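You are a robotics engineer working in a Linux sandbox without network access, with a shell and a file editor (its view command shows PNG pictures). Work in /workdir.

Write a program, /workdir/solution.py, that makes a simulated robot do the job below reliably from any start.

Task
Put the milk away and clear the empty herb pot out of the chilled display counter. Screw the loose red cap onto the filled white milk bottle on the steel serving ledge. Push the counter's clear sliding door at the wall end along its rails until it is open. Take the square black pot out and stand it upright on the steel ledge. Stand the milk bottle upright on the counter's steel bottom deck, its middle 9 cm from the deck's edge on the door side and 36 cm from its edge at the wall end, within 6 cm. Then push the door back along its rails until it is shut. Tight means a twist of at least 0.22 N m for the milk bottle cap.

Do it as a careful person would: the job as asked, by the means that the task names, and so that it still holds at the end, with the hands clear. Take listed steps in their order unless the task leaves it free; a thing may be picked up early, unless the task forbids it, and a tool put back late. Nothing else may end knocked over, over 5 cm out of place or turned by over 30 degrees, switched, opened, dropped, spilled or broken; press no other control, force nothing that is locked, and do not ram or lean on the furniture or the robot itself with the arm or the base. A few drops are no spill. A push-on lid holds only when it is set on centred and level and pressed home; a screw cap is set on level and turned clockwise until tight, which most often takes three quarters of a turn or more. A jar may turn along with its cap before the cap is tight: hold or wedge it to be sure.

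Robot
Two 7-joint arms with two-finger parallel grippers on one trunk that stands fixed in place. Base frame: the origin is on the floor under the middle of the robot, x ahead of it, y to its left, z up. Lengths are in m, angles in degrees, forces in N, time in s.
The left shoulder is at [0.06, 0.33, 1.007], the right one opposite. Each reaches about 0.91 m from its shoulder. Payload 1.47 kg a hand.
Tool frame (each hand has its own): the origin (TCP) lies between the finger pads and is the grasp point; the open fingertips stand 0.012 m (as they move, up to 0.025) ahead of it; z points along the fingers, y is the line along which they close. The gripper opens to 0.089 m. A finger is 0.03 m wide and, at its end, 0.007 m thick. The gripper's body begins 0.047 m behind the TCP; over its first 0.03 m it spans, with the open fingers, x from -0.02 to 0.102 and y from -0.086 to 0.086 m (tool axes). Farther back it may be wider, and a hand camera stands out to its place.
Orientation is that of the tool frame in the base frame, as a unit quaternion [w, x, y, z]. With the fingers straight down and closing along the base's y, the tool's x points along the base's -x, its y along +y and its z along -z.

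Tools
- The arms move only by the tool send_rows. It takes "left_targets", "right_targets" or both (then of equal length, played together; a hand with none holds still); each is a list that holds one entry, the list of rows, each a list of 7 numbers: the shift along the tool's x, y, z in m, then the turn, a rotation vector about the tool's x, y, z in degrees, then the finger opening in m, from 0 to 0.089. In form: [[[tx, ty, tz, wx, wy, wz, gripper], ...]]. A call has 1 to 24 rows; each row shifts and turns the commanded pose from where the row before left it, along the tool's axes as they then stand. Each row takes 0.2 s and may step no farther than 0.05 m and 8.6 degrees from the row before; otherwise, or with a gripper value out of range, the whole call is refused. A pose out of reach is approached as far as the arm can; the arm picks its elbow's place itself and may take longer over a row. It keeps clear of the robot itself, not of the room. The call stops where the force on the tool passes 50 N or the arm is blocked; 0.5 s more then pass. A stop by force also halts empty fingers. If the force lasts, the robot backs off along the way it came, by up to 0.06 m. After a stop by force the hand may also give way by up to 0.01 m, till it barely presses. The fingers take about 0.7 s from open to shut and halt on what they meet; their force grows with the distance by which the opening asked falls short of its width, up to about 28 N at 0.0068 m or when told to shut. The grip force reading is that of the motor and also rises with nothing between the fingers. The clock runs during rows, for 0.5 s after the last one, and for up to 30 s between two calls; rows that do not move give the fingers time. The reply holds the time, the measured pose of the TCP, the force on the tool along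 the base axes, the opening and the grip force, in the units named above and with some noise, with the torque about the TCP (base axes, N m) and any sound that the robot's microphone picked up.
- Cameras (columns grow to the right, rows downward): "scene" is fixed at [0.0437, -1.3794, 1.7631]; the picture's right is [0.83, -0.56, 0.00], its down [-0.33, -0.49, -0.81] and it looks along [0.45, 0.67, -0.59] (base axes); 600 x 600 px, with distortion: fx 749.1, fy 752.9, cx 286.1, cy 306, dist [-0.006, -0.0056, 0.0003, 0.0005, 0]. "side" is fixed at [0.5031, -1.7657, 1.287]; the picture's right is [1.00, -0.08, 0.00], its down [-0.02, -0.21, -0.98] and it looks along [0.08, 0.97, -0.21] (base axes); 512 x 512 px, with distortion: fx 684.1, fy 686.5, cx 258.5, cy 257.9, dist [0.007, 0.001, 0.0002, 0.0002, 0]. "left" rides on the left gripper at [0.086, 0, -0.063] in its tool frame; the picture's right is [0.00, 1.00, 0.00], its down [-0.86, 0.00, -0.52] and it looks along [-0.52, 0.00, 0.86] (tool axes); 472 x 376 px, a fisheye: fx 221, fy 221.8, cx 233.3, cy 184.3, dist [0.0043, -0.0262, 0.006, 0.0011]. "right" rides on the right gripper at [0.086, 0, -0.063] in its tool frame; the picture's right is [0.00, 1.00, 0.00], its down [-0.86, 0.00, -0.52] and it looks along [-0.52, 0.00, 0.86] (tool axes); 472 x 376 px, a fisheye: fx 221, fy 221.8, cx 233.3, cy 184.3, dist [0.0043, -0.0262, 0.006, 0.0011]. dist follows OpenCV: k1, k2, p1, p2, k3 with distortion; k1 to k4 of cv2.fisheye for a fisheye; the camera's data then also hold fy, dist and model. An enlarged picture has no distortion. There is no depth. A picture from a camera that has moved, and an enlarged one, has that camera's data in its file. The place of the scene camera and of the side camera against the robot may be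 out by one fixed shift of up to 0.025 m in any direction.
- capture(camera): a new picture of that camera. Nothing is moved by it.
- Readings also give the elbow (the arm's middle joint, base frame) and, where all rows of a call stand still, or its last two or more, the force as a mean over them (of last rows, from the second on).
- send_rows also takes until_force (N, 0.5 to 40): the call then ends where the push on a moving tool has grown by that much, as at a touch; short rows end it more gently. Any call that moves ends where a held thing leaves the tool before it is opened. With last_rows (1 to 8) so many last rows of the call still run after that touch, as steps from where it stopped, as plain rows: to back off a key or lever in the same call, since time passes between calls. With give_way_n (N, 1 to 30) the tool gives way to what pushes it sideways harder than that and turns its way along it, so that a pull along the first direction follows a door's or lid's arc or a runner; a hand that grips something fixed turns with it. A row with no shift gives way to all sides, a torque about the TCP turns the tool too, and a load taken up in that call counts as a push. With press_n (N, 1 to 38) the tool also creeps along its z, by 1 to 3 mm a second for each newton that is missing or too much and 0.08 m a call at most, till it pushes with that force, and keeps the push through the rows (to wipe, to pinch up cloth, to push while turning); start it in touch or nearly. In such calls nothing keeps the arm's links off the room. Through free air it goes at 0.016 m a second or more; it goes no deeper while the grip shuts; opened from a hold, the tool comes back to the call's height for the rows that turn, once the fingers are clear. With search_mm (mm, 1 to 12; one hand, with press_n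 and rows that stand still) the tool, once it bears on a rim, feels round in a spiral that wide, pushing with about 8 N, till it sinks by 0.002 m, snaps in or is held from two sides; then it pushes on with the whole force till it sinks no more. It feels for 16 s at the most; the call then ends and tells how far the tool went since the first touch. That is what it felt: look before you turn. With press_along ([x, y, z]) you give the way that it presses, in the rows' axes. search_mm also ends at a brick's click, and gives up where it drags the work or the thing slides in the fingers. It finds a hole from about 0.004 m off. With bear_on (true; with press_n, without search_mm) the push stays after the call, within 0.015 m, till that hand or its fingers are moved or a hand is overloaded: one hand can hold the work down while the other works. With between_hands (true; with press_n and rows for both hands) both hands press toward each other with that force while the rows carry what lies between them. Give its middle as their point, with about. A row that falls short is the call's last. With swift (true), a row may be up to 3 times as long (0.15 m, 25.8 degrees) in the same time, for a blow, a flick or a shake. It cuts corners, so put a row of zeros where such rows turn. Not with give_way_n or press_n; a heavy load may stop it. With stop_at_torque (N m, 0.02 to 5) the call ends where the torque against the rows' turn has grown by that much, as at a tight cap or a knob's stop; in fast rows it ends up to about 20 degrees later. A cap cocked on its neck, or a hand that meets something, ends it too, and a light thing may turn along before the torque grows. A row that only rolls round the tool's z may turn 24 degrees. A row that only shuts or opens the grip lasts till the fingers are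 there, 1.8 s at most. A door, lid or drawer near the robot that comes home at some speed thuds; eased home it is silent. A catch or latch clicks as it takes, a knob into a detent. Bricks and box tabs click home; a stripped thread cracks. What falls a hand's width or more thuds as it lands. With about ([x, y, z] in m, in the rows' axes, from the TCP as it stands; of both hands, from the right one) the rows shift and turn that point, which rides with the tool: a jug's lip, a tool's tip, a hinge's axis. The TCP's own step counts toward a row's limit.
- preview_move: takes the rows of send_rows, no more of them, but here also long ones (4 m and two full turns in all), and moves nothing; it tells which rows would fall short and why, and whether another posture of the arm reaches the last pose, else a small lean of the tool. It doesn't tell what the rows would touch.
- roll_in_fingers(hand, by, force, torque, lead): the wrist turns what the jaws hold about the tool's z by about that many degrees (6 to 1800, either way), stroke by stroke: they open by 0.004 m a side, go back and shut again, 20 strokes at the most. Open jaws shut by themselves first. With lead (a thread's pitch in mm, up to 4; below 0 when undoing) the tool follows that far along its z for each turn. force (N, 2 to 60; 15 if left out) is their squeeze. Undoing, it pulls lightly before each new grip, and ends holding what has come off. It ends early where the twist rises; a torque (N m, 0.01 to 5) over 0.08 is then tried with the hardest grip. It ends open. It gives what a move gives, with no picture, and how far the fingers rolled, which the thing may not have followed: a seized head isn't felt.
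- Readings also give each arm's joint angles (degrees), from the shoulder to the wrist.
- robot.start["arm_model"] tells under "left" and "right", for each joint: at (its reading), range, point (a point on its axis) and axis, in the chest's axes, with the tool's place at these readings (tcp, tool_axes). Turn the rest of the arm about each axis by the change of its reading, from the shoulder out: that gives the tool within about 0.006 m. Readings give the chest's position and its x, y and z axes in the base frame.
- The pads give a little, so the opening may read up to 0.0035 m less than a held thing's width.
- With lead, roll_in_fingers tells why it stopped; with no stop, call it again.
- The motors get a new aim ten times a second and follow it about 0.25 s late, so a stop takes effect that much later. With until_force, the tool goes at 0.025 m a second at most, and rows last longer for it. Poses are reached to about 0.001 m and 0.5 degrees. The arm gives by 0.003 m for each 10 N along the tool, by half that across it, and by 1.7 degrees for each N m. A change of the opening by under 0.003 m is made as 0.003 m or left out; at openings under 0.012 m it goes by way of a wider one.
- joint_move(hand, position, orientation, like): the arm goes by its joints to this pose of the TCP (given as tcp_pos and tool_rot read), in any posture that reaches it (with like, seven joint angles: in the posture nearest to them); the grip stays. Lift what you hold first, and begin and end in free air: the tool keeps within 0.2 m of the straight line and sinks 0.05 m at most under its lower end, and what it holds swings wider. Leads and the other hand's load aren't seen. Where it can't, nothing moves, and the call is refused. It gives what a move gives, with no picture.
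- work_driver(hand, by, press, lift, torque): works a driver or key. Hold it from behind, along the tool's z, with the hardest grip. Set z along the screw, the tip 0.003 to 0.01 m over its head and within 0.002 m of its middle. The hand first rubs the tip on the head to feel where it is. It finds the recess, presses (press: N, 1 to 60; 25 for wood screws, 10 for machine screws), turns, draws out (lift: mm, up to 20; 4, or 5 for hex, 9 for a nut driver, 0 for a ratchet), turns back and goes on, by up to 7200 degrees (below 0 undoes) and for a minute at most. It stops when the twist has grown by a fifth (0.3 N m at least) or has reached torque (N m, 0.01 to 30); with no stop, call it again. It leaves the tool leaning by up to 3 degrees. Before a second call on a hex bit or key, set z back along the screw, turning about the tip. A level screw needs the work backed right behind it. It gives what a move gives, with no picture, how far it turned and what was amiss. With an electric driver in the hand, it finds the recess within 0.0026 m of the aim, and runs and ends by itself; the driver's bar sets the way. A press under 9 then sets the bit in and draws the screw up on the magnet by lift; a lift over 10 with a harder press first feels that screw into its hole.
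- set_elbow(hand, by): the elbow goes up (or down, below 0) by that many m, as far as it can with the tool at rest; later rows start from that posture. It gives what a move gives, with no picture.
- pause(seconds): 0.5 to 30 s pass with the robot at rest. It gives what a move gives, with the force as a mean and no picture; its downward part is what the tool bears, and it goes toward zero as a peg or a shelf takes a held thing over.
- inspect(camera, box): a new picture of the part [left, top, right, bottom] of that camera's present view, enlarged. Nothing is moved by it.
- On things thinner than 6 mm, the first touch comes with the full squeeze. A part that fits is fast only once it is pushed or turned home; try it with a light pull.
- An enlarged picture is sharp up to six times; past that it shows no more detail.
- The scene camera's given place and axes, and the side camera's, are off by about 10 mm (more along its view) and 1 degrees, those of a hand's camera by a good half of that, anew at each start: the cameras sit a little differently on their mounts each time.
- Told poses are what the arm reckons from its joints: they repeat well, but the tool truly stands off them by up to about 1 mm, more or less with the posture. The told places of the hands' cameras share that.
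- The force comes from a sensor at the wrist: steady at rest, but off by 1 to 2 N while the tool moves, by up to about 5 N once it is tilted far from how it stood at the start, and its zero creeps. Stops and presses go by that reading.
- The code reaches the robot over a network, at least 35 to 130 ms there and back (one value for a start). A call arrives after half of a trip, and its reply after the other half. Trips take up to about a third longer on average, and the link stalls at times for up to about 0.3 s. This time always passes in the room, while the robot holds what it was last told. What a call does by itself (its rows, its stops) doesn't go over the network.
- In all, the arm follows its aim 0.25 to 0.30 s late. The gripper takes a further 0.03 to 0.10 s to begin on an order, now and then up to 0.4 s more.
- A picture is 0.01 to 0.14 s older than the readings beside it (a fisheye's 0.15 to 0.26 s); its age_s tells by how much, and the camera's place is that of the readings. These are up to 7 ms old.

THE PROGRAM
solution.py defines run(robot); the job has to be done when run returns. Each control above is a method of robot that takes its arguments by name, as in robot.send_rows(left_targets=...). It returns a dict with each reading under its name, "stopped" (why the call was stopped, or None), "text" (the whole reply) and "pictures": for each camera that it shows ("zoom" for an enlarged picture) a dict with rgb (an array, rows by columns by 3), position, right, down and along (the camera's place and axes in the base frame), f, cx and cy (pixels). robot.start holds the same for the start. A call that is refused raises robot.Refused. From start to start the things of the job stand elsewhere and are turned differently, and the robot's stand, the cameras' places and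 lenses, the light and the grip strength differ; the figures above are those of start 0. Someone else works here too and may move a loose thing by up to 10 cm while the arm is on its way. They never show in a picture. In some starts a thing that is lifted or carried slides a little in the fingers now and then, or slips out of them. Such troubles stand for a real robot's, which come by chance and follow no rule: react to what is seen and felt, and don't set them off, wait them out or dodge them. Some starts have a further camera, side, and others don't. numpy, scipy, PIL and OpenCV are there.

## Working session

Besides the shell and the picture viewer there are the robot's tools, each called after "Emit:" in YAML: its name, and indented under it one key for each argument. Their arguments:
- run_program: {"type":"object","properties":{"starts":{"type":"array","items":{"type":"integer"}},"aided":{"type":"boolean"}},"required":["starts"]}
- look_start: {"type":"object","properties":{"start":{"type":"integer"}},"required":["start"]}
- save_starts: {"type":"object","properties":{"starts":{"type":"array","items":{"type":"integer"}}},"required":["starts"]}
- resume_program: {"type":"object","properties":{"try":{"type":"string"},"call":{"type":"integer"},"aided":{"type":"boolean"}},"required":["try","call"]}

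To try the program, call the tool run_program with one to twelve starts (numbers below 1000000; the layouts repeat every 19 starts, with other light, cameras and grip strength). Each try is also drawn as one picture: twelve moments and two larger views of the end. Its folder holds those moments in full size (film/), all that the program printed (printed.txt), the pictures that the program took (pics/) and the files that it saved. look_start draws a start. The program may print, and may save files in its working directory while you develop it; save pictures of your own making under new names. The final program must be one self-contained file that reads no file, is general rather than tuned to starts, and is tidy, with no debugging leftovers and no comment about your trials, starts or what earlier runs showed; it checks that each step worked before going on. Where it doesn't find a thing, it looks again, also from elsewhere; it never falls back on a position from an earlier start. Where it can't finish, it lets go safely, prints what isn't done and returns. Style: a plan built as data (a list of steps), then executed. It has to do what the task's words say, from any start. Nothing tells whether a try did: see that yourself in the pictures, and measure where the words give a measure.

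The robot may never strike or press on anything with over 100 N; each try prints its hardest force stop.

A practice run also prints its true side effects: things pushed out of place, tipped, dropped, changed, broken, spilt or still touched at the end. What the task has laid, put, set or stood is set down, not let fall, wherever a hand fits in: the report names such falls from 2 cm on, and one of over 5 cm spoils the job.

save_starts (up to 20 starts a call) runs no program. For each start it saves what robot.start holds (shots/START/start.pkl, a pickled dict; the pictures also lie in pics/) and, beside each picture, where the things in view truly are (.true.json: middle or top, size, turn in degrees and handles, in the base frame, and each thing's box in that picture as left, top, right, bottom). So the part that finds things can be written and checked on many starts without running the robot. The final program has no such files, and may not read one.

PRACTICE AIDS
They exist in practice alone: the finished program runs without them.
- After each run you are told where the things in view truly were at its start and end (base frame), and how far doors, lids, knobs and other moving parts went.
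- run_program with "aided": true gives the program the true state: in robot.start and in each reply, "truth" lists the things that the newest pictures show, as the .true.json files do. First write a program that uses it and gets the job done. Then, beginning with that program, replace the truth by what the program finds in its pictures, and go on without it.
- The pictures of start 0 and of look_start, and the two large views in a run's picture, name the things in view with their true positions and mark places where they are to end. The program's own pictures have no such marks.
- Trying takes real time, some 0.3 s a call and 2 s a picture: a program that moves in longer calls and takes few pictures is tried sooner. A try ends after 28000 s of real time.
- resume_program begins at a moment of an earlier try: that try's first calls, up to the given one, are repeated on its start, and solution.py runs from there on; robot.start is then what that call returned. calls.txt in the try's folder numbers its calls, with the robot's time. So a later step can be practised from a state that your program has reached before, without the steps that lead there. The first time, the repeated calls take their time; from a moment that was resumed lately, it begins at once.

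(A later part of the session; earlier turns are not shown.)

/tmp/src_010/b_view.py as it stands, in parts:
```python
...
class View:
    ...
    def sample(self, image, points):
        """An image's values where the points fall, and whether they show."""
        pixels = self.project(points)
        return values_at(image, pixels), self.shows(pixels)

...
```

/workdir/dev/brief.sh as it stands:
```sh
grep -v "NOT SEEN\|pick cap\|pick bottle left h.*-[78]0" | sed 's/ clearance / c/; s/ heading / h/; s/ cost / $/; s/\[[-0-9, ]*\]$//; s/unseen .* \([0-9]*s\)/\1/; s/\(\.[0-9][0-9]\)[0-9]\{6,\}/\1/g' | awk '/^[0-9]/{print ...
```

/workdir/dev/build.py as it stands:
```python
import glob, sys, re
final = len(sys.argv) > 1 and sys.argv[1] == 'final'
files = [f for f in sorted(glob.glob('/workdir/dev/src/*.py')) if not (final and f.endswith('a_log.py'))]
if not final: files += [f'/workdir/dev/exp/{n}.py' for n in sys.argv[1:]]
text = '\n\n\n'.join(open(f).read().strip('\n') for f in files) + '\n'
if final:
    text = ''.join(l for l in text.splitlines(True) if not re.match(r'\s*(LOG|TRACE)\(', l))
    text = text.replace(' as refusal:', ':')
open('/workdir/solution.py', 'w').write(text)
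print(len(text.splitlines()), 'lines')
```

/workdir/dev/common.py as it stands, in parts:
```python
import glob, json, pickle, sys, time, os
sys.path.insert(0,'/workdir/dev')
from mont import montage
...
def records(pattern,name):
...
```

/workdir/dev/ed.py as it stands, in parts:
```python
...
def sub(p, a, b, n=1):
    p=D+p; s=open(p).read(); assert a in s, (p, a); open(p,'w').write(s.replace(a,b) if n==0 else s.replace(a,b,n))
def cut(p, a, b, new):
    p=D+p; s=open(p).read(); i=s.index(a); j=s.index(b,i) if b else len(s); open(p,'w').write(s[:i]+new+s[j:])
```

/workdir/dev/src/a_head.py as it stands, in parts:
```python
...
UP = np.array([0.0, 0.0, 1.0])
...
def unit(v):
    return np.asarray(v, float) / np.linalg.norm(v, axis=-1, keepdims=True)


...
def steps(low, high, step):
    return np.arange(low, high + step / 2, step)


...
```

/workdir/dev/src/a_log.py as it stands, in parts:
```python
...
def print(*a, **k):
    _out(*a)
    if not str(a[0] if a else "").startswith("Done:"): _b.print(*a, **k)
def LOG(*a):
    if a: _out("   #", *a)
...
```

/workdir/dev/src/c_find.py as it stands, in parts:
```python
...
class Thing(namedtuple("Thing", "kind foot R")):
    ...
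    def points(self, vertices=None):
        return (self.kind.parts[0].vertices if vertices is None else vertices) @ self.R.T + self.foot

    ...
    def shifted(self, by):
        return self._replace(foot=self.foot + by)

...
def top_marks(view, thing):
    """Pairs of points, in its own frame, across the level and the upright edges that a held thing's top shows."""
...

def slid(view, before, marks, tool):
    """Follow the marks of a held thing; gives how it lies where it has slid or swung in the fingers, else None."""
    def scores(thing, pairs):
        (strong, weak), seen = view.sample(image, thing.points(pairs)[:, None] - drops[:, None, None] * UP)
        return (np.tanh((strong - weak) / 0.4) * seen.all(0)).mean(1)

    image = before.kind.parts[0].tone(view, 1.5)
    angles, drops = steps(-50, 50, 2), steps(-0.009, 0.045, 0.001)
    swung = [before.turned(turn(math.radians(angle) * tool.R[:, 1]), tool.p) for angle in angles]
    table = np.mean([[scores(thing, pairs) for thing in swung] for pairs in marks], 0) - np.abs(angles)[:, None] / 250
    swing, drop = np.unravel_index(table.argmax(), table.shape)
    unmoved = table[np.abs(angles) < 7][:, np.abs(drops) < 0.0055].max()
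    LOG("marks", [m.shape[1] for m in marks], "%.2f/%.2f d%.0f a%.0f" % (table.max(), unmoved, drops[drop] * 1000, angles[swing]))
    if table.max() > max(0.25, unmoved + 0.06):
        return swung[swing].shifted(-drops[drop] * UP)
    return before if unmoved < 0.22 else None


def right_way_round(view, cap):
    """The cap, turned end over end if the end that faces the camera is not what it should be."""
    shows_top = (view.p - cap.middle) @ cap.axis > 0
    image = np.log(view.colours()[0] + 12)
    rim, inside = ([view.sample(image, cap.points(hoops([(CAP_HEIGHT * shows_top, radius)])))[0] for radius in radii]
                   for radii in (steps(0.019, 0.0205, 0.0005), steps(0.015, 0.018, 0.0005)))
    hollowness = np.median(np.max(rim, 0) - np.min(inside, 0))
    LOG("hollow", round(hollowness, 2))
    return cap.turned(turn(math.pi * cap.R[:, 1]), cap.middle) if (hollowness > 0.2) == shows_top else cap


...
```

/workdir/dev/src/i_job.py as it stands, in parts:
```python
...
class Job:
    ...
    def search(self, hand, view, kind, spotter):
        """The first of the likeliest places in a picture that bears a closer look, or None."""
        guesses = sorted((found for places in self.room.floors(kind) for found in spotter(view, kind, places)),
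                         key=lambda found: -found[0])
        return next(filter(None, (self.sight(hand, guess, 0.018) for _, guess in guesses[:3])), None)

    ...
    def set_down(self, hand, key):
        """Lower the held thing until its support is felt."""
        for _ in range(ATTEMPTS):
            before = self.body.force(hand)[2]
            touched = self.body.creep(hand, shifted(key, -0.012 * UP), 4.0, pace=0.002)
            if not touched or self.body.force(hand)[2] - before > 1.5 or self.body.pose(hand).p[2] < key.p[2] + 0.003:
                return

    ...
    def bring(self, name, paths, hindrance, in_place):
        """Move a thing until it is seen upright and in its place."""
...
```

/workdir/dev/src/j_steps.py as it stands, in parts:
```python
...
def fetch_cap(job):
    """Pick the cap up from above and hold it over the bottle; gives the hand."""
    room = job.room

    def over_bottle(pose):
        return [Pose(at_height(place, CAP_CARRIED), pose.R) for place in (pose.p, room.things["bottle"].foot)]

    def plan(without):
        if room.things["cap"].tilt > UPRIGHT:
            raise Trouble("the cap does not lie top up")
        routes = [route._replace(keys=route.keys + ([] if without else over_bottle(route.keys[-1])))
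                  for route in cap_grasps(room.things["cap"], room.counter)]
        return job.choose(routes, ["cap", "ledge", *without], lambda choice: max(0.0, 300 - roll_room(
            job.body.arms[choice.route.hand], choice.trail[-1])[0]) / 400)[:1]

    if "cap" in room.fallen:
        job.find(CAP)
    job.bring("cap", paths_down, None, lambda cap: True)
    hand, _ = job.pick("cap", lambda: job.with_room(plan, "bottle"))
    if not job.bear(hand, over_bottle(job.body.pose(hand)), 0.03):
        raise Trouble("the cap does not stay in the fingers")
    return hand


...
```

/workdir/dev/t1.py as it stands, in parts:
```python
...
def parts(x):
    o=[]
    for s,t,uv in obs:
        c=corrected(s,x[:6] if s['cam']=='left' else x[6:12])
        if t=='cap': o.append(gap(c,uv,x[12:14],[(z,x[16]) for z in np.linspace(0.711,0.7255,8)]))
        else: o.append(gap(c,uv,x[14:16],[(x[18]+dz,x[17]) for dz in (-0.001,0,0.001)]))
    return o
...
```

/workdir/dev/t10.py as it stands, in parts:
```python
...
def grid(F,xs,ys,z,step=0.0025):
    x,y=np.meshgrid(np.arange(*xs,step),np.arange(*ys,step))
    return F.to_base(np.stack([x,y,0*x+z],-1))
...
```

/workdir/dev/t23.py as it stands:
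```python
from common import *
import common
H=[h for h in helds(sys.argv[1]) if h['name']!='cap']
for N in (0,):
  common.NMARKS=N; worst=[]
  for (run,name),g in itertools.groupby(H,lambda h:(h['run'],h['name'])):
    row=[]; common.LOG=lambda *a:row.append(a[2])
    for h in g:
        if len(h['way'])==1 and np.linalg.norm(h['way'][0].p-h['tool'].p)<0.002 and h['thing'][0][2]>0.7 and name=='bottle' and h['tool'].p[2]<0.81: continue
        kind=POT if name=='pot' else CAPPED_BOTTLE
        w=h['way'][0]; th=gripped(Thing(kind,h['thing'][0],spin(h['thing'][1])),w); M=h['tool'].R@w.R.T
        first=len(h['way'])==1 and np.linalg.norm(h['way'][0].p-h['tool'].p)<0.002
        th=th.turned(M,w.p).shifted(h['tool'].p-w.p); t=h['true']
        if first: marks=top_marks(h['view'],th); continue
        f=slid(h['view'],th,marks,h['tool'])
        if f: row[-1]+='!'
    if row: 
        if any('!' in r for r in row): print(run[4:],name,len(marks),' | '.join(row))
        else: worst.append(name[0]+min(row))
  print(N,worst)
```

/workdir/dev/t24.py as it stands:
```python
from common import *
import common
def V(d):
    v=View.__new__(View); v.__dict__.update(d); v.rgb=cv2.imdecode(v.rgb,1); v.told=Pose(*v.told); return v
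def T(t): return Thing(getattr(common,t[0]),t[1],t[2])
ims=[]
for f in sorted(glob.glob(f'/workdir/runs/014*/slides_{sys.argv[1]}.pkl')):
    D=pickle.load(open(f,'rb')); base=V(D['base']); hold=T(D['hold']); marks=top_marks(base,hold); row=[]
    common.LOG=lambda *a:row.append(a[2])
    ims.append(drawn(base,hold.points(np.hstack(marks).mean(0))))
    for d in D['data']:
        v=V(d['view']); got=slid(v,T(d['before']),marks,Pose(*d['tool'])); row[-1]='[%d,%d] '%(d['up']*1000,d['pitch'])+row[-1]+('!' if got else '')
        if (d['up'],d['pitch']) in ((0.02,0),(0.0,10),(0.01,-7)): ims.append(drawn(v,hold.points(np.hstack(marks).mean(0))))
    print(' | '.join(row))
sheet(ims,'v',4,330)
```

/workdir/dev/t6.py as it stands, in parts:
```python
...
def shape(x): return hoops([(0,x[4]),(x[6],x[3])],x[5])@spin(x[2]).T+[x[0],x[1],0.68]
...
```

View /workdir/pics/v.png

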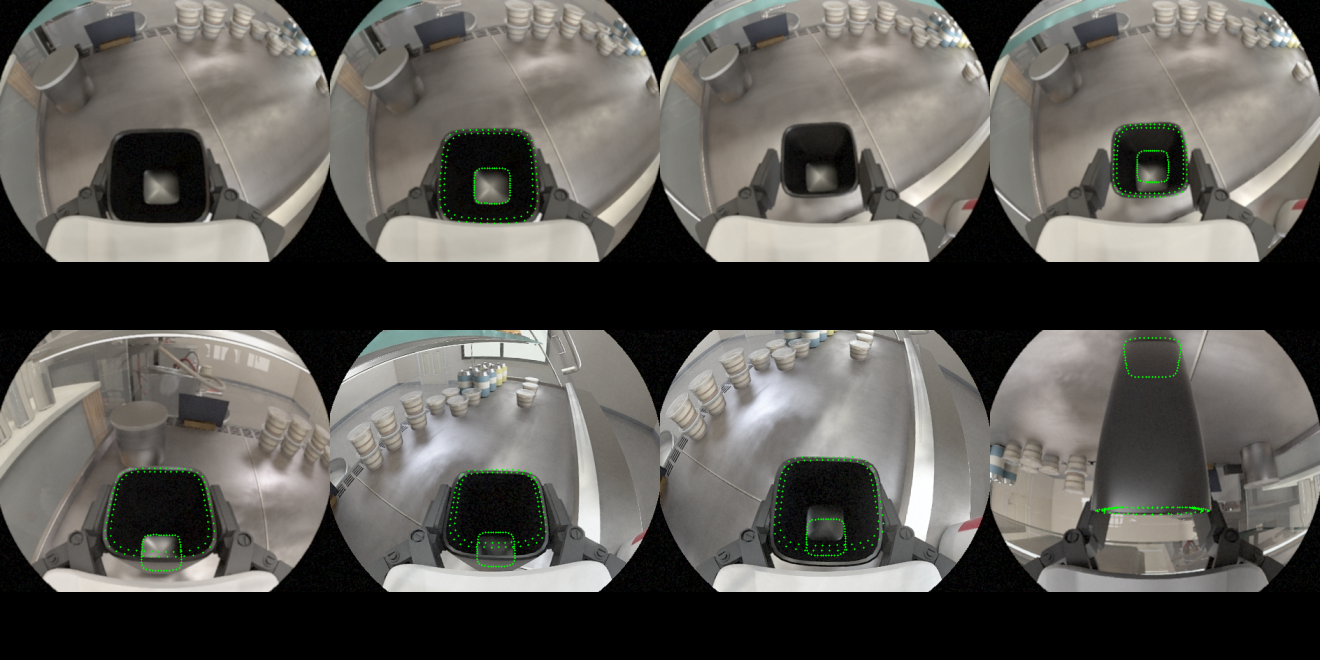

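```bash
cd /workdir/dev; cat > /tmp/e.py <<'E'
import sys; sys.path.insert(0,'/workdir/dev')
from ed import *
cut('c_find.py','def slid(','def right_way_round','''def slid(view, before, marks, tool):
    """Follow the marks of a held thing; gives where it hangs if it has slid in the fingers, else None."""
    def scores(pairs):
        (strong, weak), seen = view.sample(image, before.points(pairs)[:, None] + shifts[:, None])
        return (np.tanh((strong - weak) / 0.4) * seen.all(0)).mean(1)

    image, along = before.kind.parts[0].tone(view, 1.5), unit(np.cross(UP, tool.R[:, 1]))
    ahead, drop = (grid.ravel() for grid in np.meshgrid(steps(-0.03, 0.03, 0.0015), steps(-0.009, 0.045, 0.001)))
    shifts = np.outer(ahead, along) - np.outer(drop, UP)
    table = np.mean([scores(pairs) for pairs in marks], 0) - 3 * np.abs(ahead)
    unmoved = table[(np.abs(ahead) < 0.007) & (np.abs(drop) < 0.0055)].max()
    LOG("marks", [m.shape[1] for m in marks], "%.2f/%.2f d%.0f f%.0f" % (table.max(), unmoved, drop[table.argmax()] * 1000, ahead[table.argmax()] * 1000))
    if table.max() > max(0.25, unmoved + 0.06):
        return before.shifted(shifts[table.argmax()])
    return before.shifted(-0.015 * UP) if unmoved < 0.22 else None


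''')
sub('i_job.py','shifted(key, -0.012 * UP), 4.0','shifted(key, -0.036 * UP), 4.0')
sub('j_steps.py','job.bring("cap", paths_down, None, lambda cap: True)','job.bring("cap", paths_down, "bottle", lambda cap: True)')
E
python /tmp/e.py; python t23.py '010*'; python t24.py pot; python t24.py bottle; cat > t31.py <<'E'
from common import *
import common
common.LOG=print
H=records('015_start107','held'); marks=top_marks(H[0]['view'],H[0]['guess'])
slid(H[1]['view'],H[1]['guess'],marks,H[1]['tool'])
E
python t31.py
```

```text
start16 pot 2 0.77/0.75 d7 f2 | 0.68/0.57 d8 f0! | 0.35/0.06 d21 f8! | 0.36/0.10 d20 f6! | 0.29/0.18 d11 f17! | 0.31/0.28 d12 f21 | 0.31/0.30 d12 f20
0 ['p0.51/0.51 d-0 f-3', 'b0.58/0.58 d-0 f0', 'b0.40/0.40 d1 f-1', 'p0.48/0.48 d2 f2', 'b0.55/0.55 d-0 f0', 'b0.67/0.67 d1 f-1', 'p0.76/0.76 d-1 f0', 'b0.66/0.66 d-0 f0', 'p0.83/0.83 d1 f0', 'b0.59/0.59 d-0 f2', 'b0.73/0.73 d-0 f-1', 'p0.75/0.75 d-0 f0', 'b0.58/0.58 d1 f2', 'p0.75/0.75 d-0 f0', 'b0.58/0.58 d-0 f0', 'p0.76/0.76 d-0 f0', 'b0.66/0.66 d-0 f2', 'p0.56/0.56 d1 f0', 'b0.32/0.32 d-0 f0', 'b0.45/0.45 d-0 f0', 'p0.82/0.82 d-0 f0', 'b0.65/0.65 d-1 f-1']
[5,0] 0.85/0.83 d6 f2 | [10,0] 0.80/0.33 d12 f2! | [20,0] 0.70/0.19 d25 f6! | [0,10] 0.70/0.70 d-1 f0 | [10,-7] 0.74/0.13 d12 f0!
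[5,0] 0.80/0.80 d5 f2 | [10,0] 0.74/0.51 d10 f0! | [20,0] 0.60/0.16 d20 f0! | [0,10] 0.58/0.58 d-0 f0 | [10,20] 0.53/0.49 d9 f0 | [0,35] 0.44/0.44 d-1 f-3 | [10,-7] 0.71/0.40 d15 f8!
[5,0] 0.68/0.68 d4 f0 | [10,0] 0.59/0.54 d7 f0 | [20,0] 0.61/0.33 d18 f0! | [30,0] 0.57/0.14 d27 f2! | [0,10] 0.18/0.03 d-1 f-13! | [10,20] 0.03/0.02 d16 f2! | [10,-7] 0.53/0.33 d6 f12!
[5,0] 0.61/0.61 d4 f2 | [10,0] 0.61/0.46 d8 f-1! | [20,0] 0.52/0.23 d18 f2! | [30,0] 0.41/0.18 d24 f-1! | [0,10] 0.43/0.30 d-0 f-13! | [10,20] 0.22/0.22 d-2 f0! | [10,-7] 0.60/0.27 d6 f12!
[5,0] 0.66/0.66 d5 f0 | [10,0] 0.69/0.48 d9 f0! | [20,0] 0.62/0.20 d18 f0! | [30,0] 0.53/0.06 d28 f0! | [0,10] 0.34/0.27 d-0 f-16! | [10,20] 0.15/0.15 d-5 f2! | [10,-7] 0.55/0.31 d8 f14!
marks [275, 211] 0.49/0.27 d31 f20Traceback (most recent call last):
  File "/workdir/dev/t24.py", line 10, in <module>
    ims.append(drawn(base,hold.points(np.hstack(marks).mean(0))))
                                      ~~~~~~~~~^^^^^^^
    return _nx.concatenate(arrs, 1, dtype=dtype, casting=casting)
           ~~~~~~~~~~~~~~~^^^^^^^^^^^^^^^^^^^^^^^^^^^^^^^^^^^^^^^
ValueError: need at least one array to concatenate
```

```bash
cd /workdir; python dev/build.py; cd dev; (OMP_NUM_THREADS=1 python fake.py 0 2 | sh brief.sh) 2>&1 | tail -5
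```

```text
1929 lines

0 ok cap[ 0.06 -0.57] bottle[ 0.07 -0.37] pot[ 0.36 -0.28] yaw -33 sh [-0.43  0.01] end bottle[ 0.31 -0.4 ] pot[ 0.07 -0.11] hops 58 short 0 12s

1 ok cap[ 0.06 -0.57] bottle[ 0.09 -0.44] pot[ 0.33 -0.2 ] yaw 11 sh [-0.48 -0.04] end bottle[ 0.31 -0.41] pot[ 0.07 -0.11] hops 68 short 9 10s
```

Emit:
run_program:
  starts: [110,111,112,113,114,115,116,117,118,119]

```text
start 110: the program ran to its end; ended at 298 s after 197 calls; force stops 0; side effects: none; picture: runs/016_start110/film.png
truly, at the start (base frame, m): milk bottle middle [0.564, -0.089, 0.825], turned 92.0 degrees; wall end sliding door middle [0.774, 0.051, 0.964], slid to 0.0 (shut 0.0, open 0.54); square herb pot middle [0.857, 0.077, 0.755], turned 97.0 degrees; steel serving ledge top [0.555, -0.263, 0.71], turned 0.0 degrees; display counter deck top [0.93, -0.263, 0.68], turned 0.0 degrees; milk bottle cap middle [0.55, -0.2, 0.718], turned 0.0 degrees
truly, at the end (base frame, m): milk bottle middle [0.801, -0.033, 0.795], turned 91.0 degrees; wall end sliding door middle [0.774, 0.051, 0.964], slid to -0.0 (shut 0.0, open 0.54); square herb pot middle [0.554, 0.262, 0.785], turned 128.0 degrees; steel serving ledge top [0.555, -0.263, 0.71], turned 0.0 degrees; display counter deck top [0.93, -0.263, 0.68], turned 0.0 degrees
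truly, parts that move: wall end sliding door slides from 0 (shut) to 540 (open) mm: 0 at the start, 0 to 539.5 on the way, -0 at the end; aisle end sliding door slides from 0 (shut) to 540 (open) mm: 0 at the start, 0 to 0 on the way, 0 at the end; counter power switch turns from -10 (shut) to 10 (open) degrees: 10 at the start, 10 to 10 on the way, 10 at the end; counter light switch turns from -10 (shut) to 10 (open) degrees: 10 at the start, 10 to 10 on the way, 10 at the end; swing stopper turns from 0 (shut) to 125 (open) degrees: 116.4 at the start, 115.4 to 116.4 on the way, 116.4 at the end; swing stopper turns from 0 (shut) to 125 (open) degrees: 116.4 at the start, 116.4 to 116.4 on the way, 116.4 at the end; swing stopper turns from 0 (shut) to 125 (open) degrees: 115.4 at the start, 115.4 to 115.4 on the way, 115.4 at the end; swing stopper turns from 0 (shut) to 125 (open) degrees: 120.4 at the start, 120.4 to 120.4 on the way, 120.4 at the end

start 111: the program ran to its end; ended at 434 s after 261 calls; force stops 0; side effects: none; picture: runs/016_start111/film.png
truly, at the start (base frame, m): milk bottle middle [0.556, -0.04, 0.825], turned -110.0 degrees; wall end sliding door middle [0.774, 0.001, 0.964], slid to 0.0 (shut 0.0, open 0.54); square herb pot middle [0.843, 0.247, 0.755], turned 141.0 degrees; steel serving ledge top [0.555, -0.312, 0.71], turned 0.0 degrees; display counter deck top [0.93, -0.312, 0.68], turned 0.0 degrees
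truly, at the end (base frame, m): milk bottle middle [0.804, -0.082, 0.795], turned -106.0 degrees; wall end sliding door middle [0.774, 0.001, 0.964], slid to -0.0 (shut 0.0, open 0.54); square herb pot middle [0.553, 0.214, 0.785], turned 140.0 degrees; steel serving ledge top [0.555, -0.312, 0.71], turned 0.0 degrees; display counter deck top [0.93, -0.312, 0.68], turned 0.0 degrees
truly, parts that move: wall end sliding door slides from 0 (shut) to 540 (open) mm: 0 at the start, 0 to 539.5 on the way, -0 at the end; aisle end sliding door slides from 0 (shut) to 540 (open) mm: 0 at the start, 0 to 0 on the way, 0 at the end; swing stopper turns from 0 (shut) to 125 (open) degrees: 116.4 at the start, 116.4 to 116.4 on the way, 116.4 at the end; swing stopper turns from 0 (shut) to 125 (open) degrees: 115.4 at the start, 115.4 to 115.4 on the way, 115.4 at the end; swing stopper turns from 0 (shut) to 125 (open) degrees: 120.4 at the start, 120.4 to 120.4 on the way, 120.4 at the end; swing stopper turns from 0 (shut) to 125 (open) degrees: 116.4 at the start, 116.4 to 116.4 on the way, 116.4 at the end

start 112: the program ran to its end; ended at 398 s after 253 calls; force stops 0; side effects: none; picture: runs/016_start112/film.png
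truly, at the start (base frame, m): milk bottle middle [0.527, -0.123, 0.825], turned -69.0 degrees; wall end sliding door middle [0.774, 0.001, 0.964], slid to 0.0 (shut 0.0, open 0.54); square herb pot middle [0.756, -0.013, 0.755], turned 119.0 degrees; steel serving ledge top [0.555, -0.312, 0.71], turned 0.0 degrees; display counter deck top [0.93, -0.312, 0.68], turned 0.0 degrees; milk bottle cap middle [0.55, -0.25, 0.718], turned 0.0 degrees
truly, at the end (base frame, m): milk bottle middle [0.803, -0.084, 0.795], turned -54.0 degrees; wall end sliding door middle [0.774, 0.001, 0.964], slid to -0.0 (shut 0.0, open 0.54); square herb pot middle [0.555, 0.209, 0.785], turned 120.0 degrees; steel serving ledge top [0.555, -0.312, 0.71], turned 0.0 degrees; display counter deck top [0.93, -0.312, 0.68], turned 0.0 degrees
truly, parts that move: wall end sliding door slides from 0 (shut) to 540 (open) mm: 0 at the start, 0 to 539.5 on the way, -0 at the end; aisle end sliding door slides from 0 (shut) to 540 (open) mm: 0 at the start, 0 to 0 on the way, 0 at the end; counter power switch turns from -10 (shut) to 10 (open) degrees: 10 at the start, 10 to 10 on the way, 10 at the end; counter light switch turns from -10 (shut) to 10 (open) degrees: 10 at the start, 10 to 10 on the way, 10 at the end; swing stopper turns from 0 (shut) to 125 (open) degrees: 116.4 at the start, 116.4 to 116.4 on the way, 116.4 at the end; swing stopper turns from 0 (shut) to 125 (open) degrees: 115.4 at the start, 115.4 to 115.4 on the way, 115.4 at the end; swing stopper turns from 0 (shut) to 125 (open) degrees: 120.4 at the start, 120.4 to 120.4 on the way, 120.4 at the end; swing stopper turns from 0 (shut) to 125 (open) degrees: 116.4 at the start, 116.4 to 116.4 on the way,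 116.4 at the end

start 113: the program ran to its end; ended at 384 s after 241 calls; force stops 0; side effects: none; picture: runs/016_start113/film.png
truly, at the start (base frame, m): milk bottle middle [0.581, -0.142, 0.825], turned -56.0 degrees; wall end sliding door middle [0.774, 0.001, 0.964], slid to 0.0 (shut 0.0, open 0.54); square herb pot middle [0.778, 0.074, 0.755], turned 24.0 degrees; steel serving ledge top [0.555, -0.312, 0.71], turned 0.0 degrees; display counter deck top [0.93, -0.312, 0.68], turned 0.0 degrees; milk bottle cap middle [0.55, -0.25, 0.718], turned 0.0 degrees
truly, at the end (base frame, m): milk bottle middle [0.801, -0.08, 0.795], turned -57.0 degrees; wall end sliding door middle [0.774, 0.001, 0.964], slid to -0.0 (shut 0.0, open 0.54); square herb pot middle [0.558, 0.214, 0.785], turned 24.0 degrees; steel serving ledge top [0.555, -0.312, 0.71], turned 0.0 degrees; display counter deck top [0.93, -0.312, 0.68], turned 0.0 degrees
truly, parts that move: wall end sliding door slides from 0 (shut) to 540 (open) mm: 0 at the start, 0 to 539.5 on the way, -0 at the end; aisle end sliding door slides from 0 (shut) to 540 (open) mm: 0 at the start, 0 to 0 on the way, 0 at the end; swing stopper turns from 0 (shut) to 125 (open) degrees: 116.4 at the start, 116.4 to 116.4 on the way, 116.4 at the end; swing stopper turns from 0 (shut) to 125 (open) degrees: 116.4 at the start, 116.4 to 116.4 on the way, 116.4 at the end; swing stopper turns from 0 (shut) to 125 (open) degrees: 115.4 at the start, 115.4 to 115.4 on the way, 115.4 at the end; swing stopper turns from 0 (shut) to 125 (open) degrees: 120.4 at the start, 120.4 to 120.4 on the way, 120.4 at the end

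start 114: the program ran to its end; ended at 372 s after 231 calls; force stops 0; side effects: none; picture: runs/016_start114/film.png
truly, at the start (base frame, m): milk bottle middle [0.558, -0.043, 0.825], turned -79.0 degrees; wall end sliding door middle [0.774, 0.001, 0.964], slid to 0.0 (shut 0.0, open 0.54); square herb pot middle [0.849, 0.043, 0.755], turned -123.0 degrees; steel serving ledge top [0.555, -0.312, 0.71], turned 0.0 degrees; display counter deck top [0.93, -0.312, 0.68], turned 0.0 degrees; milk bottle cap middle [0.55, -0.25, 0.718], turned 0.0 degrees
truly, at the end (base frame, m): milk bottle middle [0.802, -0.082, 0.795], turned -77.0 degrees; wall end sliding door middle [0.774, 0.001, 0.964], slid to -0.0 (shut 0.0, open 0.54); square herb pot middle [0.557, 0.21, 0.785], turned -124.0 degrees; steel serving ledge top [0.555, -0.312, 0.71], turned 0.0 degrees; display counter deck top [0.93, -0.312, 0.68], turned 0.0 degrees
truly, parts that move: wall end sliding door slides from 0 (shut) to 540 (open) mm: 0 at the start, 0 to 539.5 on the way, -0 at the end; aisle end sliding door slides from 0 (shut) to 540 (open) mm: 0 at the start, 0 to 0 on the way, 0 at the end; swing stopper turns from 0 (shut) to 125 (open) degrees: 116.4 at the start, 116.4 to 116.4 on the way, 116.4 at the end

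start 115: the program ran to its end; ended at 398 s after 245 calls; force stops 0; side effects: none; picture: runs/016_start115/film.png
truly, at the start (base frame, m): milk bottle middle [0.628, -0.067, 0.825], turned -71.0 degrees; wall end sliding door middle [0.824, 0.051, 0.964], slid to 0.0 (shut 0.0, open 0.54); square herb pot middle [0.871, 0.176, 0.755], turned 11.0 degrees; steel serving ledge top [0.605, -0.263, 0.71], turned 0.0 degrees; display counter deck top [0.98, -0.263, 0.68], turned 0.0 degrees; milk bottle cap middle [0.6, -0.2, 0.718], turned 0.0 degrees
truly, at the end (base frame, m): milk bottle middle [0.849, -0.033, 0.795], turned -77.0 degrees; wall end sliding door middle [0.824, 0.051, 0.964], slid to -0.0 (shut 0.0, open 0.54); square herb pot middle [0.603, 0.264, 0.785], turned 37.0 degrees; steel serving ledge top [0.605, -0.263, 0.71], turned 0.0 degrees; display counter deck top [0.98, -0.263, 0.68], turned 0.0 degrees
truly, parts that move: wall end sliding door slides from 0 (shut) to 540 (open) mm: 0 at the start, 0 to 539.5 on the way, -0 at the end; aisle end sliding door slides from 0 (shut) to 540 (open) mm: 0 at the start, 0 to 0 on the way, 0 at the end; swing stopper turns from 0 (shut) to 125 (open) degrees: 120.4 at the start, 120.4 to 120.4 on the way, 120.4 at the end

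start 116: the program ran to its end; ended at 361 s after 233 calls; force stops 0; side effects: none; picture: runs/016_start116/film.png
truly, at the start (base frame, m): milk bottle middle [0.533, -0.072, 0.825], turned -45.0 degrees; wall end sliding door middle [0.774, 0.001, 0.964], slid to 0.0 (shut 0.0, open 0.54); square herb pot middle [0.761, -0.06, 0.755], turned -164.0 degrees; steel serving ledge top [0.555, -0.312, 0.71], turned 0.0 degrees; display counter deck top [0.93, -0.312, 0.68], turned 0.0 degrees
truly, at the end (base frame, m): milk bottle middle [0.804, -0.084, 0.795], turned -45.0 degrees; wall end sliding door middle [0.774, 0.001, 0.964], slid to -0.0 (shut 0.0, open 0.54); square herb pot middle [0.555, 0.211, 0.785], turned -149.0 degrees; steel serving ledge top [0.555, -0.312, 0.71], turned 0.0 degrees; display counter deck top [0.93, -0.312, 0.68], turned 0.0 degrees
truly, parts that move: wall end sliding door slides from 0 (shut) to 540 (open) mm: 0 at the start, 0 to 539.5 on the way, -0 at the end; aisle end sliding door slides from 0 (shut) to 540 (open) mm: 0 at the start, 0 to 0 on the way, 0 at the end; counter power switch turns from -10 (shut) to 10 (open) degrees: 10 at the start, 10 to 10 on the way, 10 at the end; counter light switch turns from -10 (shut) to 10 (open) degrees: 10 at the start, 10 to 10 on the way, 10 at the end; swing stopper turns from 0 (shut) to 125 (open) degrees: 116.4 at the start, 116.4 to 116.4 on the way, 116.4 at the end; swing stopper turns from 0 (shut) to 125 (open) degrees: 115.4 at the start, 115.4 to 115.4 on the way, 115.4 at the end; swing stopper turns from 0 (shut) to 125 (open) degrees: 120.4 at the start, 120.4 to 120.4 on the way, 120.4 at the end; swing stopper turns from 0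 (shut) to 125 (open) degrees: 116.4 at the start, 116.4 to 116.4 on the way, 116.4 at the end

start 117: the program ran to its end; ended at 359 s after 225 calls; force stops 0; side effects: none; picture: runs/016_start117/film.png
truly, at the start (base frame, m): milk bottle middle [0.542, -0.038, 0.825], turned -1.0 degrees; wall end sliding door middle [0.774, 0.001, 0.964], slid to 0.0 (shut 0.0, open 0.54); square herb pot middle [0.805, -0.03, 0.755], turned -137.0 degrees; steel serving ledge top [0.555, -0.312, 0.71], turned 0.0 degrees; display counter deck top [0.93, -0.312, 0.68], turned 0.0 degrees; milk bottle cap middle [0.55, -0.25, 0.718], turned 0.0 degrees
truly, at the end (base frame, m): milk bottle middle [0.802, -0.083, 0.795], turned -3.0 degrees; wall end sliding door middle [0.774, 0.001, 0.964], slid to -0.0 (shut 0.0, open 0.54); square herb pot middle [0.553, 0.211, 0.785], turned -148.0 degrees; steel serving ledge top [0.555, -0.312, 0.71], turned 0.0 degrees; display counter deck top [0.93, -0.312, 0.68], turned 0.0 degrees
truly, parts that move: wall end sliding door slides from 0 (shut) to 540 (open) mm: 0 at the start, 0 to 539.5 on the way, -0 at the end; aisle end sliding door slides from 0 (shut) to 540 (open) mm: 0 at the start, 0 to 0 on the way, 0 at the end; swing stopper turns from 0 (shut) to 125 (open) degrees: 116.4 at the start, 116.4 to 116.4 on the way, 116.4 at the end; swing stopper turns from 0 (shut) to 125 (open) degrees: 115.4 at the start, 115.4 to 115.4 on the way, 115.4 at the end; swing stopper turns from 0 (shut) to 125 (open) degrees: 120.4 at the start, 120.4 to 120.4 on the way, 120.4 at the end; swing stopper turns from 0 (shut) to 125 (open) degrees: 116.4 at the start, 116.4 to 116.4 on the way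, 116.4 at the end

start 118: the program ran to its end; ended at 406 s after 240 calls; force stops 0; side effects: none; picture: runs/016_start118/film.png
truly, at the start (base frame, m): milk bottle middle [0.536, -0.118, 0.825], turned 163.0 degrees; wall end sliding door middle [0.774, -0.049, 0.964], slid to 0.0 (shut 0.0, open 0.54); square herb pot middle [0.798, -0.147, 0.755], turned -176.0 degrees; steel serving ledge top [0.555, -0.363, 0.71], turned 0.0 degrees; display counter deck top [0.93, -0.363, 0.68], turned 0.0 degrees
truly, at the end (base frame, m): milk bottle middle [0.801, -0.135, 0.795], turned -140.0 degrees; wall end sliding door middle [0.774, -0.049, 0.964], slid to -0.0 (shut 0.0, open 0.54); square herb pot middle [0.553, 0.162, 0.785], turned -155.0 degrees; steel serving ledge top [0.555, -0.363, 0.71], turned 0.0 degrees; display counter deck top [0.93, -0.363, 0.68], turned 0.0 degrees; plastic tub middle [0.656, 0.665, 1.022], turned 62.0 degrees
truly, parts that move: wall end sliding door slides from 0 (shut) to 540 (open) mm: 0 at the start, 0 to 539.5 on the way, -0 at the end; aisle end sliding door slides from 0 (shut) to 540 (open) mm: 0 at the start, 0 to 0 on the way, 0 at the end; swing stopper turns from 0 (shut) to 125 (open) degrees: 116.4 at the start, 116.4 to 116.4 on the way, 116.4 at the end

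start 119: the program ran to its end; ended at 316 s after 199 calls; force stops 0; side effects: none; picture: runs/016_start119/film.png
truly, at the start (base frame, m): milk bottle middle [0.583, -0.031, 0.825], turned -6.0 degrees; wall end sliding door middle [0.774, 0.051, 0.964], slid to 0.0 (shut 0.0, open 0.54); square herb pot middle [0.841, 0.127, 0.755], turned 178.0 degrees; steel serving ledge top [0.555, -0.263, 0.71], turned 0.0 degrees; display counter deck top [0.93, -0.263, 0.68], turned 0.0 degrees; milk bottle cap middle [0.55, -0.2, 0.718], turned 0.0 degrees
truly, at the end (base frame, m): milk bottle middle [0.802, -0.033, 0.795], turned -6.0 degrees; wall end sliding door middle [0.774, 0.051, 0.964], slid to -0.0 (shut 0.0, open 0.54); square herb pot middle [0.556, 0.263, 0.785], turned -144.0 degrees; steel serving ledge top [0.555, -0.263, 0.71], turned 0.0 degrees; display counter deck top [0.93, -0.263, 0.68], turned 0.0 degrees
truly, parts that move: wall end sliding door slides from 0 (shut) to 540 (open) mm: 0 at the start, 0 to 539.5 on the way, -0 at the end; aisle end sliding door slides from 0 (shut) to 540 (open) mm: 0 at the start, 0 to 0 on the way, 0 at the end; swing stopper turns from 0 (shut) to 125 (open) degrees: 116.4 at the start, 116.4 to 116.4 on the way, 116.4 at the end; swing stopper turns from 0 (shut) to 125 (open) degrees: 115.4 at the start, 115.4 to 115.4 on the way, 115.4 at the end; swing stopper turns from 0 (shut) to 125 (open) degrees: 120.4 at the start, 120.4 to 120.4 on the way, 120.4 at the end; swing stopper turns from 0 (shut) to 125 (open) degrees: 116.4 at the start, 116.4 to 116.4 on the way, 116.4 at the end; swing stopper turns from 0 (shut) to 125 (open) degrees: 116.4 at the start, 116.4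 to 116.4 on the way, 116.4 at the end
```

```bash
cd /workdir; cat > dev/ev2.sh <<'E'
for d in /workdir/runs/$1_start*; do echo "${d##*/} $(grep -h 'turned' $d/log.txt | sed 's/.*# turned \([0-9]*\)[.0-9]* /t\1 /' | tr '\n' ';') picks: $(grep '# pick' $d/log.txt | awk '{printf substr($3,1,1)}') slid:$(grep -c SLID $d/log.txt) $(grep -h 'Trouble\|Not done\|make room' $d/log.txt | cut -c1-60 | sed 's/ *# //' | tr '\n' '|')"; done
E
sh dev/ev2.sh 016
```

```text
016_start110 t275 twist 0.65 sunk 3.4; picks: cbpb slid:0 
016_start111 t275 twist 0.61 sunk 3.2; picks: cbbpb slid:0 make room None 1.5113532851140983|
016_start112 t273 twist 0.54 sunk 2.7; picks: cbppb slid:1 
016_start113 t271 twist 0.67 sunk 2.7; picks: cbpb slid:0 
016_start114 t273 twist 0.53 sunk 3.0; picks: cbpb slid:0 
016_start115 t274 twist 0.73 sunk 3.4; picks: cbpb slid:0 
016_start116 t271 twist 0.45 sunk 2.9; picks: cbpb slid:0 
016_start117 t275 twist 0.77 sunk 2.7; picks: cbpb slid:0 
016_start118 t274 twist 0.76 sunk 3.0; picks: cbbppb slid:1 make room 5.357361361840429 0.8668265905995388|
016_start119 t272 twist 0.87 sunk 3.0; picks: cbpb slid:0 
```

```bash
cd /workdir; cat > dev/moved.py <<'E'
import glob,re,sys,numpy as np
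for f in sorted(glob.glob('/workdir/runs/%s*/log.txt'%sys.argv[1])):
    last={}
    for l in open(f):
        m=re.search(r'# sight \w+ (\w+) ([\d.]+) \[([^\]]*)\]',l)
        if m and float(m[2])>0.6:
            p=np.array(m[3].split(),float)
            if m[1] in last and np.linalg.norm(p-last[m[1]])>0.025: print(f.split('/')[-2],m[1],last[m[1]],'->',p,m[2])
            last[m[1]]=p
        m=re.search(r'# carry (\w+)',l)
        if m: last.pop(m[1],None)
E
python dev/moved.py 016; python dev/moved.py 015_start10[12378]; grep -h "heard\|sound\|click\|thud\|crack" runs/016*/log.txt | sed 's/.*\] //' | sort | uniq -c | sort -rn | head; grep -A22 SLID runs/016_start118/log.txt | cut -c1-200;  grep -B2 -A3 SLID runs/016_start112/log.txt | cut -c1-200
```

```text
      4 heard: thud | row 16 (left hand): TOUCH
      2 heard: thud | row 15 (left hand): TOUCH
      1 heard: thud | row 14 (right hand): TOUCH
      1 heard: thud | row 14 (left hand): TOUCH
   # SLID pot at [ 0.307 -0.417  0.691]
     244.7 r send_ n3  p[0.7942 -0.1469 0.8186] F[-0.3 -0.1 0.4] T[0.01 0.06 0.03] w0.0888 q[45 67 -41 96 5 -36 38] 
     246.5 r send_ n5  p[0.7241 -0.1523 0.8466] F[-0.2 -0.1 0.4] T[0.01 0.05 0.03] w0.0888 q[55 58 -44 116 6 -43 38] 
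     248.5 r send_ n6  p[0.6508 -0.1567 0.9257] F[-0.3 -0.1 0.4] T[0.02 0.05 0.03] w0.0888 q[69 38 -52 135 7 -43 30] 
   # sight right pot 0.89 [ 0.3091 -0.4141  0.756 ] yaw 8 tilt 0 
   # pick pot right heading 8 dip 22 clearance 0.042 cost 0.24 [44, 70, -42, 93, 0, -39, 43]
     253.1 r joint n0  p[0.6499 -0.1623 0.9187] F[-0.4 -0.3 0.6] T[0.01 0.07 0.07] w0.0888 q[64 38 -50 136 0 -47 31] off-like 4 
   # sight right pot 0.89 [ 0.3079 -0.4137  0.756 ] yaw 8 tilt 0 
     259.0 r send_ n24 until_f=4.5 p[0.7323 -0.1512 0.8354] F[-0.3 -0.1 0.3] T[0.01 0.04 0.02] w0.0888 q[50 59 -42 113 1 -46 38] 
   # sight right pot 0.82 [ 0.3099 -0.4131  0.756 ] yaw 7 tilt 0 
     263.1 r send_ n15 until_f=4.5 p[0.7979 -0.1407 0.8081] F[-0.4 -0.2 0.3] T[0.0 0.04 0.03] w0.0888 q[42 69 -38 93 1 -38 38] 
     264.8 r send_ n3  p[0.798 -0.141 0.8097] F[-0.5 -0.7 2.9] T[0.07 0.06 0.05] w0.0677 q[42 68 -38 93 1 -38 38] 
   # carry pot to [ 0.065 -0.11   0.71 ] clearance 0.035 cost 0.42 [119, 33, -53, 139, 47, -36, 5]
     268.1 r send_ n2  p[0.7982 -0.1408 0.8187] F[-0.4 -0.2 -1.1] T[0.01 0.04 0.04] w0.0677 q[43 68 -41 94 -1 -38 42] 
   # marks [87, 142] 0.89/0.89 d-0 f0
   # HELD pot at [ 0.31  -0.412  0.69 ]
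     270.8 r send_ n8  p[0.718 -0.1186 0.8405] F[-0.1 -0.3 -1.0] T[0.02 0.08 0.07] w0.0677 q[54 58 -42 114 2 -46 38] 
   # marks [87, 142] 0.85/0.85 d-0 f0
   # HELD pot at [ 0.23  -0.39   0.712]
     272.9 r send_ n5  p[0.7187 -0.1184 0.8917] F[-0.3 -0.3 -1.2] T[0.02 0.03 0.05] w0.0677 q[55 50 -44 117 -2 -42 36] 
   # marks [87, 142] 0.84/0.84 d1 f0
   # HELD pot at [ 0.231 -0.39   0.763]
     275.4 r send_ n7  p[0.6431 -0.1184 0.8916] F[0.0 -0.2 -1.0] T[0.01 0.05 0.05] w0.0677 q[64 44 -47 133 0 -50 33] 
     227.9 l send_ n5  p[0.7183 0.0042 0.8337] F[0.3 -0.3 -0.4] T[-0.07 -0.04 0.0] w0.0680 q[40 53 -31 95 135 67 -137] 
   # marks [113, 123] 0.77/0.10 d34 f6
   # SLID pot at [ 0.23  -0.319  0.713]
     229.7 l send_ n3  p[0.7181 0.0043 0.8328] F[-0.2 -0.2 -0.4] T[-0.05 -0.04 0.02] w0.0884 q[40 53 -31 95 135 67 -137] 
     231.3 l send_ n5  p[0.6813 0.0675 0.8488] F[-0.2 -0.2 -0.7] T[-0.08 -0.05 0.01] w0.0884 q[40 44 -35 109 130 74 -140] 
     233.1 l send_ n6  p[0.6416 0.1356 0.915] F[-0.5 -0.2 -0.4] T[-0.05 -0.05 0.05] w0.0884 q[40 29 -41 122 119 76 -139] 
```

```bash
cd /workdir; for d in runs/016_start*; do echo "${d##*_} $(grep -h -A1 '# marks' $d/log.txt | grep -v '^--' | paste - - | awk '{for(i=1;i<=NF;i++) if($i ~ /^d-?[0-9]+$/) d=$i; if($0 ~ /bottle/) printf "b%s ", substr(d,2); else printf "p%s ", substr(d,2)}') | $(grep -h 'held cap' $d/log.txt | sed 's/.*held cap//') | $(grep -h -m1 'sight [a-z]* bottle' $d/log.txt | sed 's/.*\[\(.*\)\].*/\1/') | $(grep -h -m1 'sight [a-z]* pot' $d/log.txt | sed 's/.*\[\(.*\)\].*/\1/')"; done
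```

```text
start110 p-0 p1 p1 p1 p-0 p1 p-0 p1 p1 b-0 b-0 b1 b-0 b-0 b-0 b-0 b-0  |  0.88 [-0.   0.3 24. ] |  0.0785 -0.4578  0.8255 |  0.3696 -0.2968  0.755 
start111 b-0 b-0 b-0 p-0 p-0 p-0 p-0 p-0 p-0 p-0 p-0 b-0 b-0 b-0 b-0 b-1 b-0 b-0 b-0  |  0.91 [-0.8 -1.3 24. ]
 0.88 [-0.9 -1.1 24.1] |  0.0653 -0.3612  0.8246 |  0.3546 -0.0762  0.755 
start112 p-0 p34 p-0 p-0 p1 p-0 p-0 p-0 p-0 p-0 b-0 b-0 b-0 b-0 b-0 b-0 b4 b3  |  0.91 [-0.1 -0.2 24.6] |  0.0289 -0.447   0.8254 |  0.2667 -0.3368  0.755 
start113 p-0 p-0 p-0 p-0 p-0 p-1 p-0 p-0 p-1 b-0 b-0 b-0 b-0 b-0 b-0 b-0 b-0  |  0.99 [-0.3 -1.2 24.1] |  0.0903 -0.4641  0.8256 |  0.2855 -0.2501  0.755 
start114 p-0 p-0 p-0 p-0 p1 p-1 p1 p-0 p-0 p-0 b-1 b1 b-0 b-0 b-0 b-0 b-0 b-0  |  0.9 [-1.  -0.8 25.7] |  0.0595 -0.353   0.8245 |  0.3598 -0.2836  0.755 
start115 p-0 p-0 p-0 p-0 p-0 p-0 p1 b-0 b-0 b-0 b-0 b-0 b-0 b-0  |  0.97 [-0.4 -3.6 24. ] |  0.0841 -0.435   0.8243 |  0.3289 -0.1948  0.755 
start116 p1 p1 p-0 p-0 p-0 p-0 p-0 p-0 p-0 p-0 p-0 b-0 b-0 b-0 b-0 b-0 b-0 b-0 b4  |  0.94 [ 0.9 -0.7 23.6] |  0.0363 -0.3876  0.8244 |  0.2717 -0.3832  0.755 
start117 p1 p-0 p1 p1 p1 p1 p-0 p1 b-0 b-0 b-0 b-0 b1 b-0 b-0 b-0  |  0.89 [ 0.2  0.3 24.9] |  0.0451 -0.3539  0.8246 |  0.3142 -0.3523  0.755 
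start118 b-0 b1 b1 b1 p10 p-0 p-0 p1 p10 p8 p8 p8 p10 p5 b1 b1 b1 b-1 b-1 b12 b-2 b-2  |  0.92 [-0.3 -0.9 24.2] |  0.0532 -0.3821  0.8255 |  0.3083 -0.4179  0.755 
start119 p-0 p-0 p1 p1 p-0 p1 p1 p1 p-0 b-0 b1 b-0 b-1 b-0 b-0 b-0 b-0  |  0.93 [-0.3 -1.4 24.1] |  0.0652 -0.4062  0.8248 |  0.3544 -0.2445  0.755 
```

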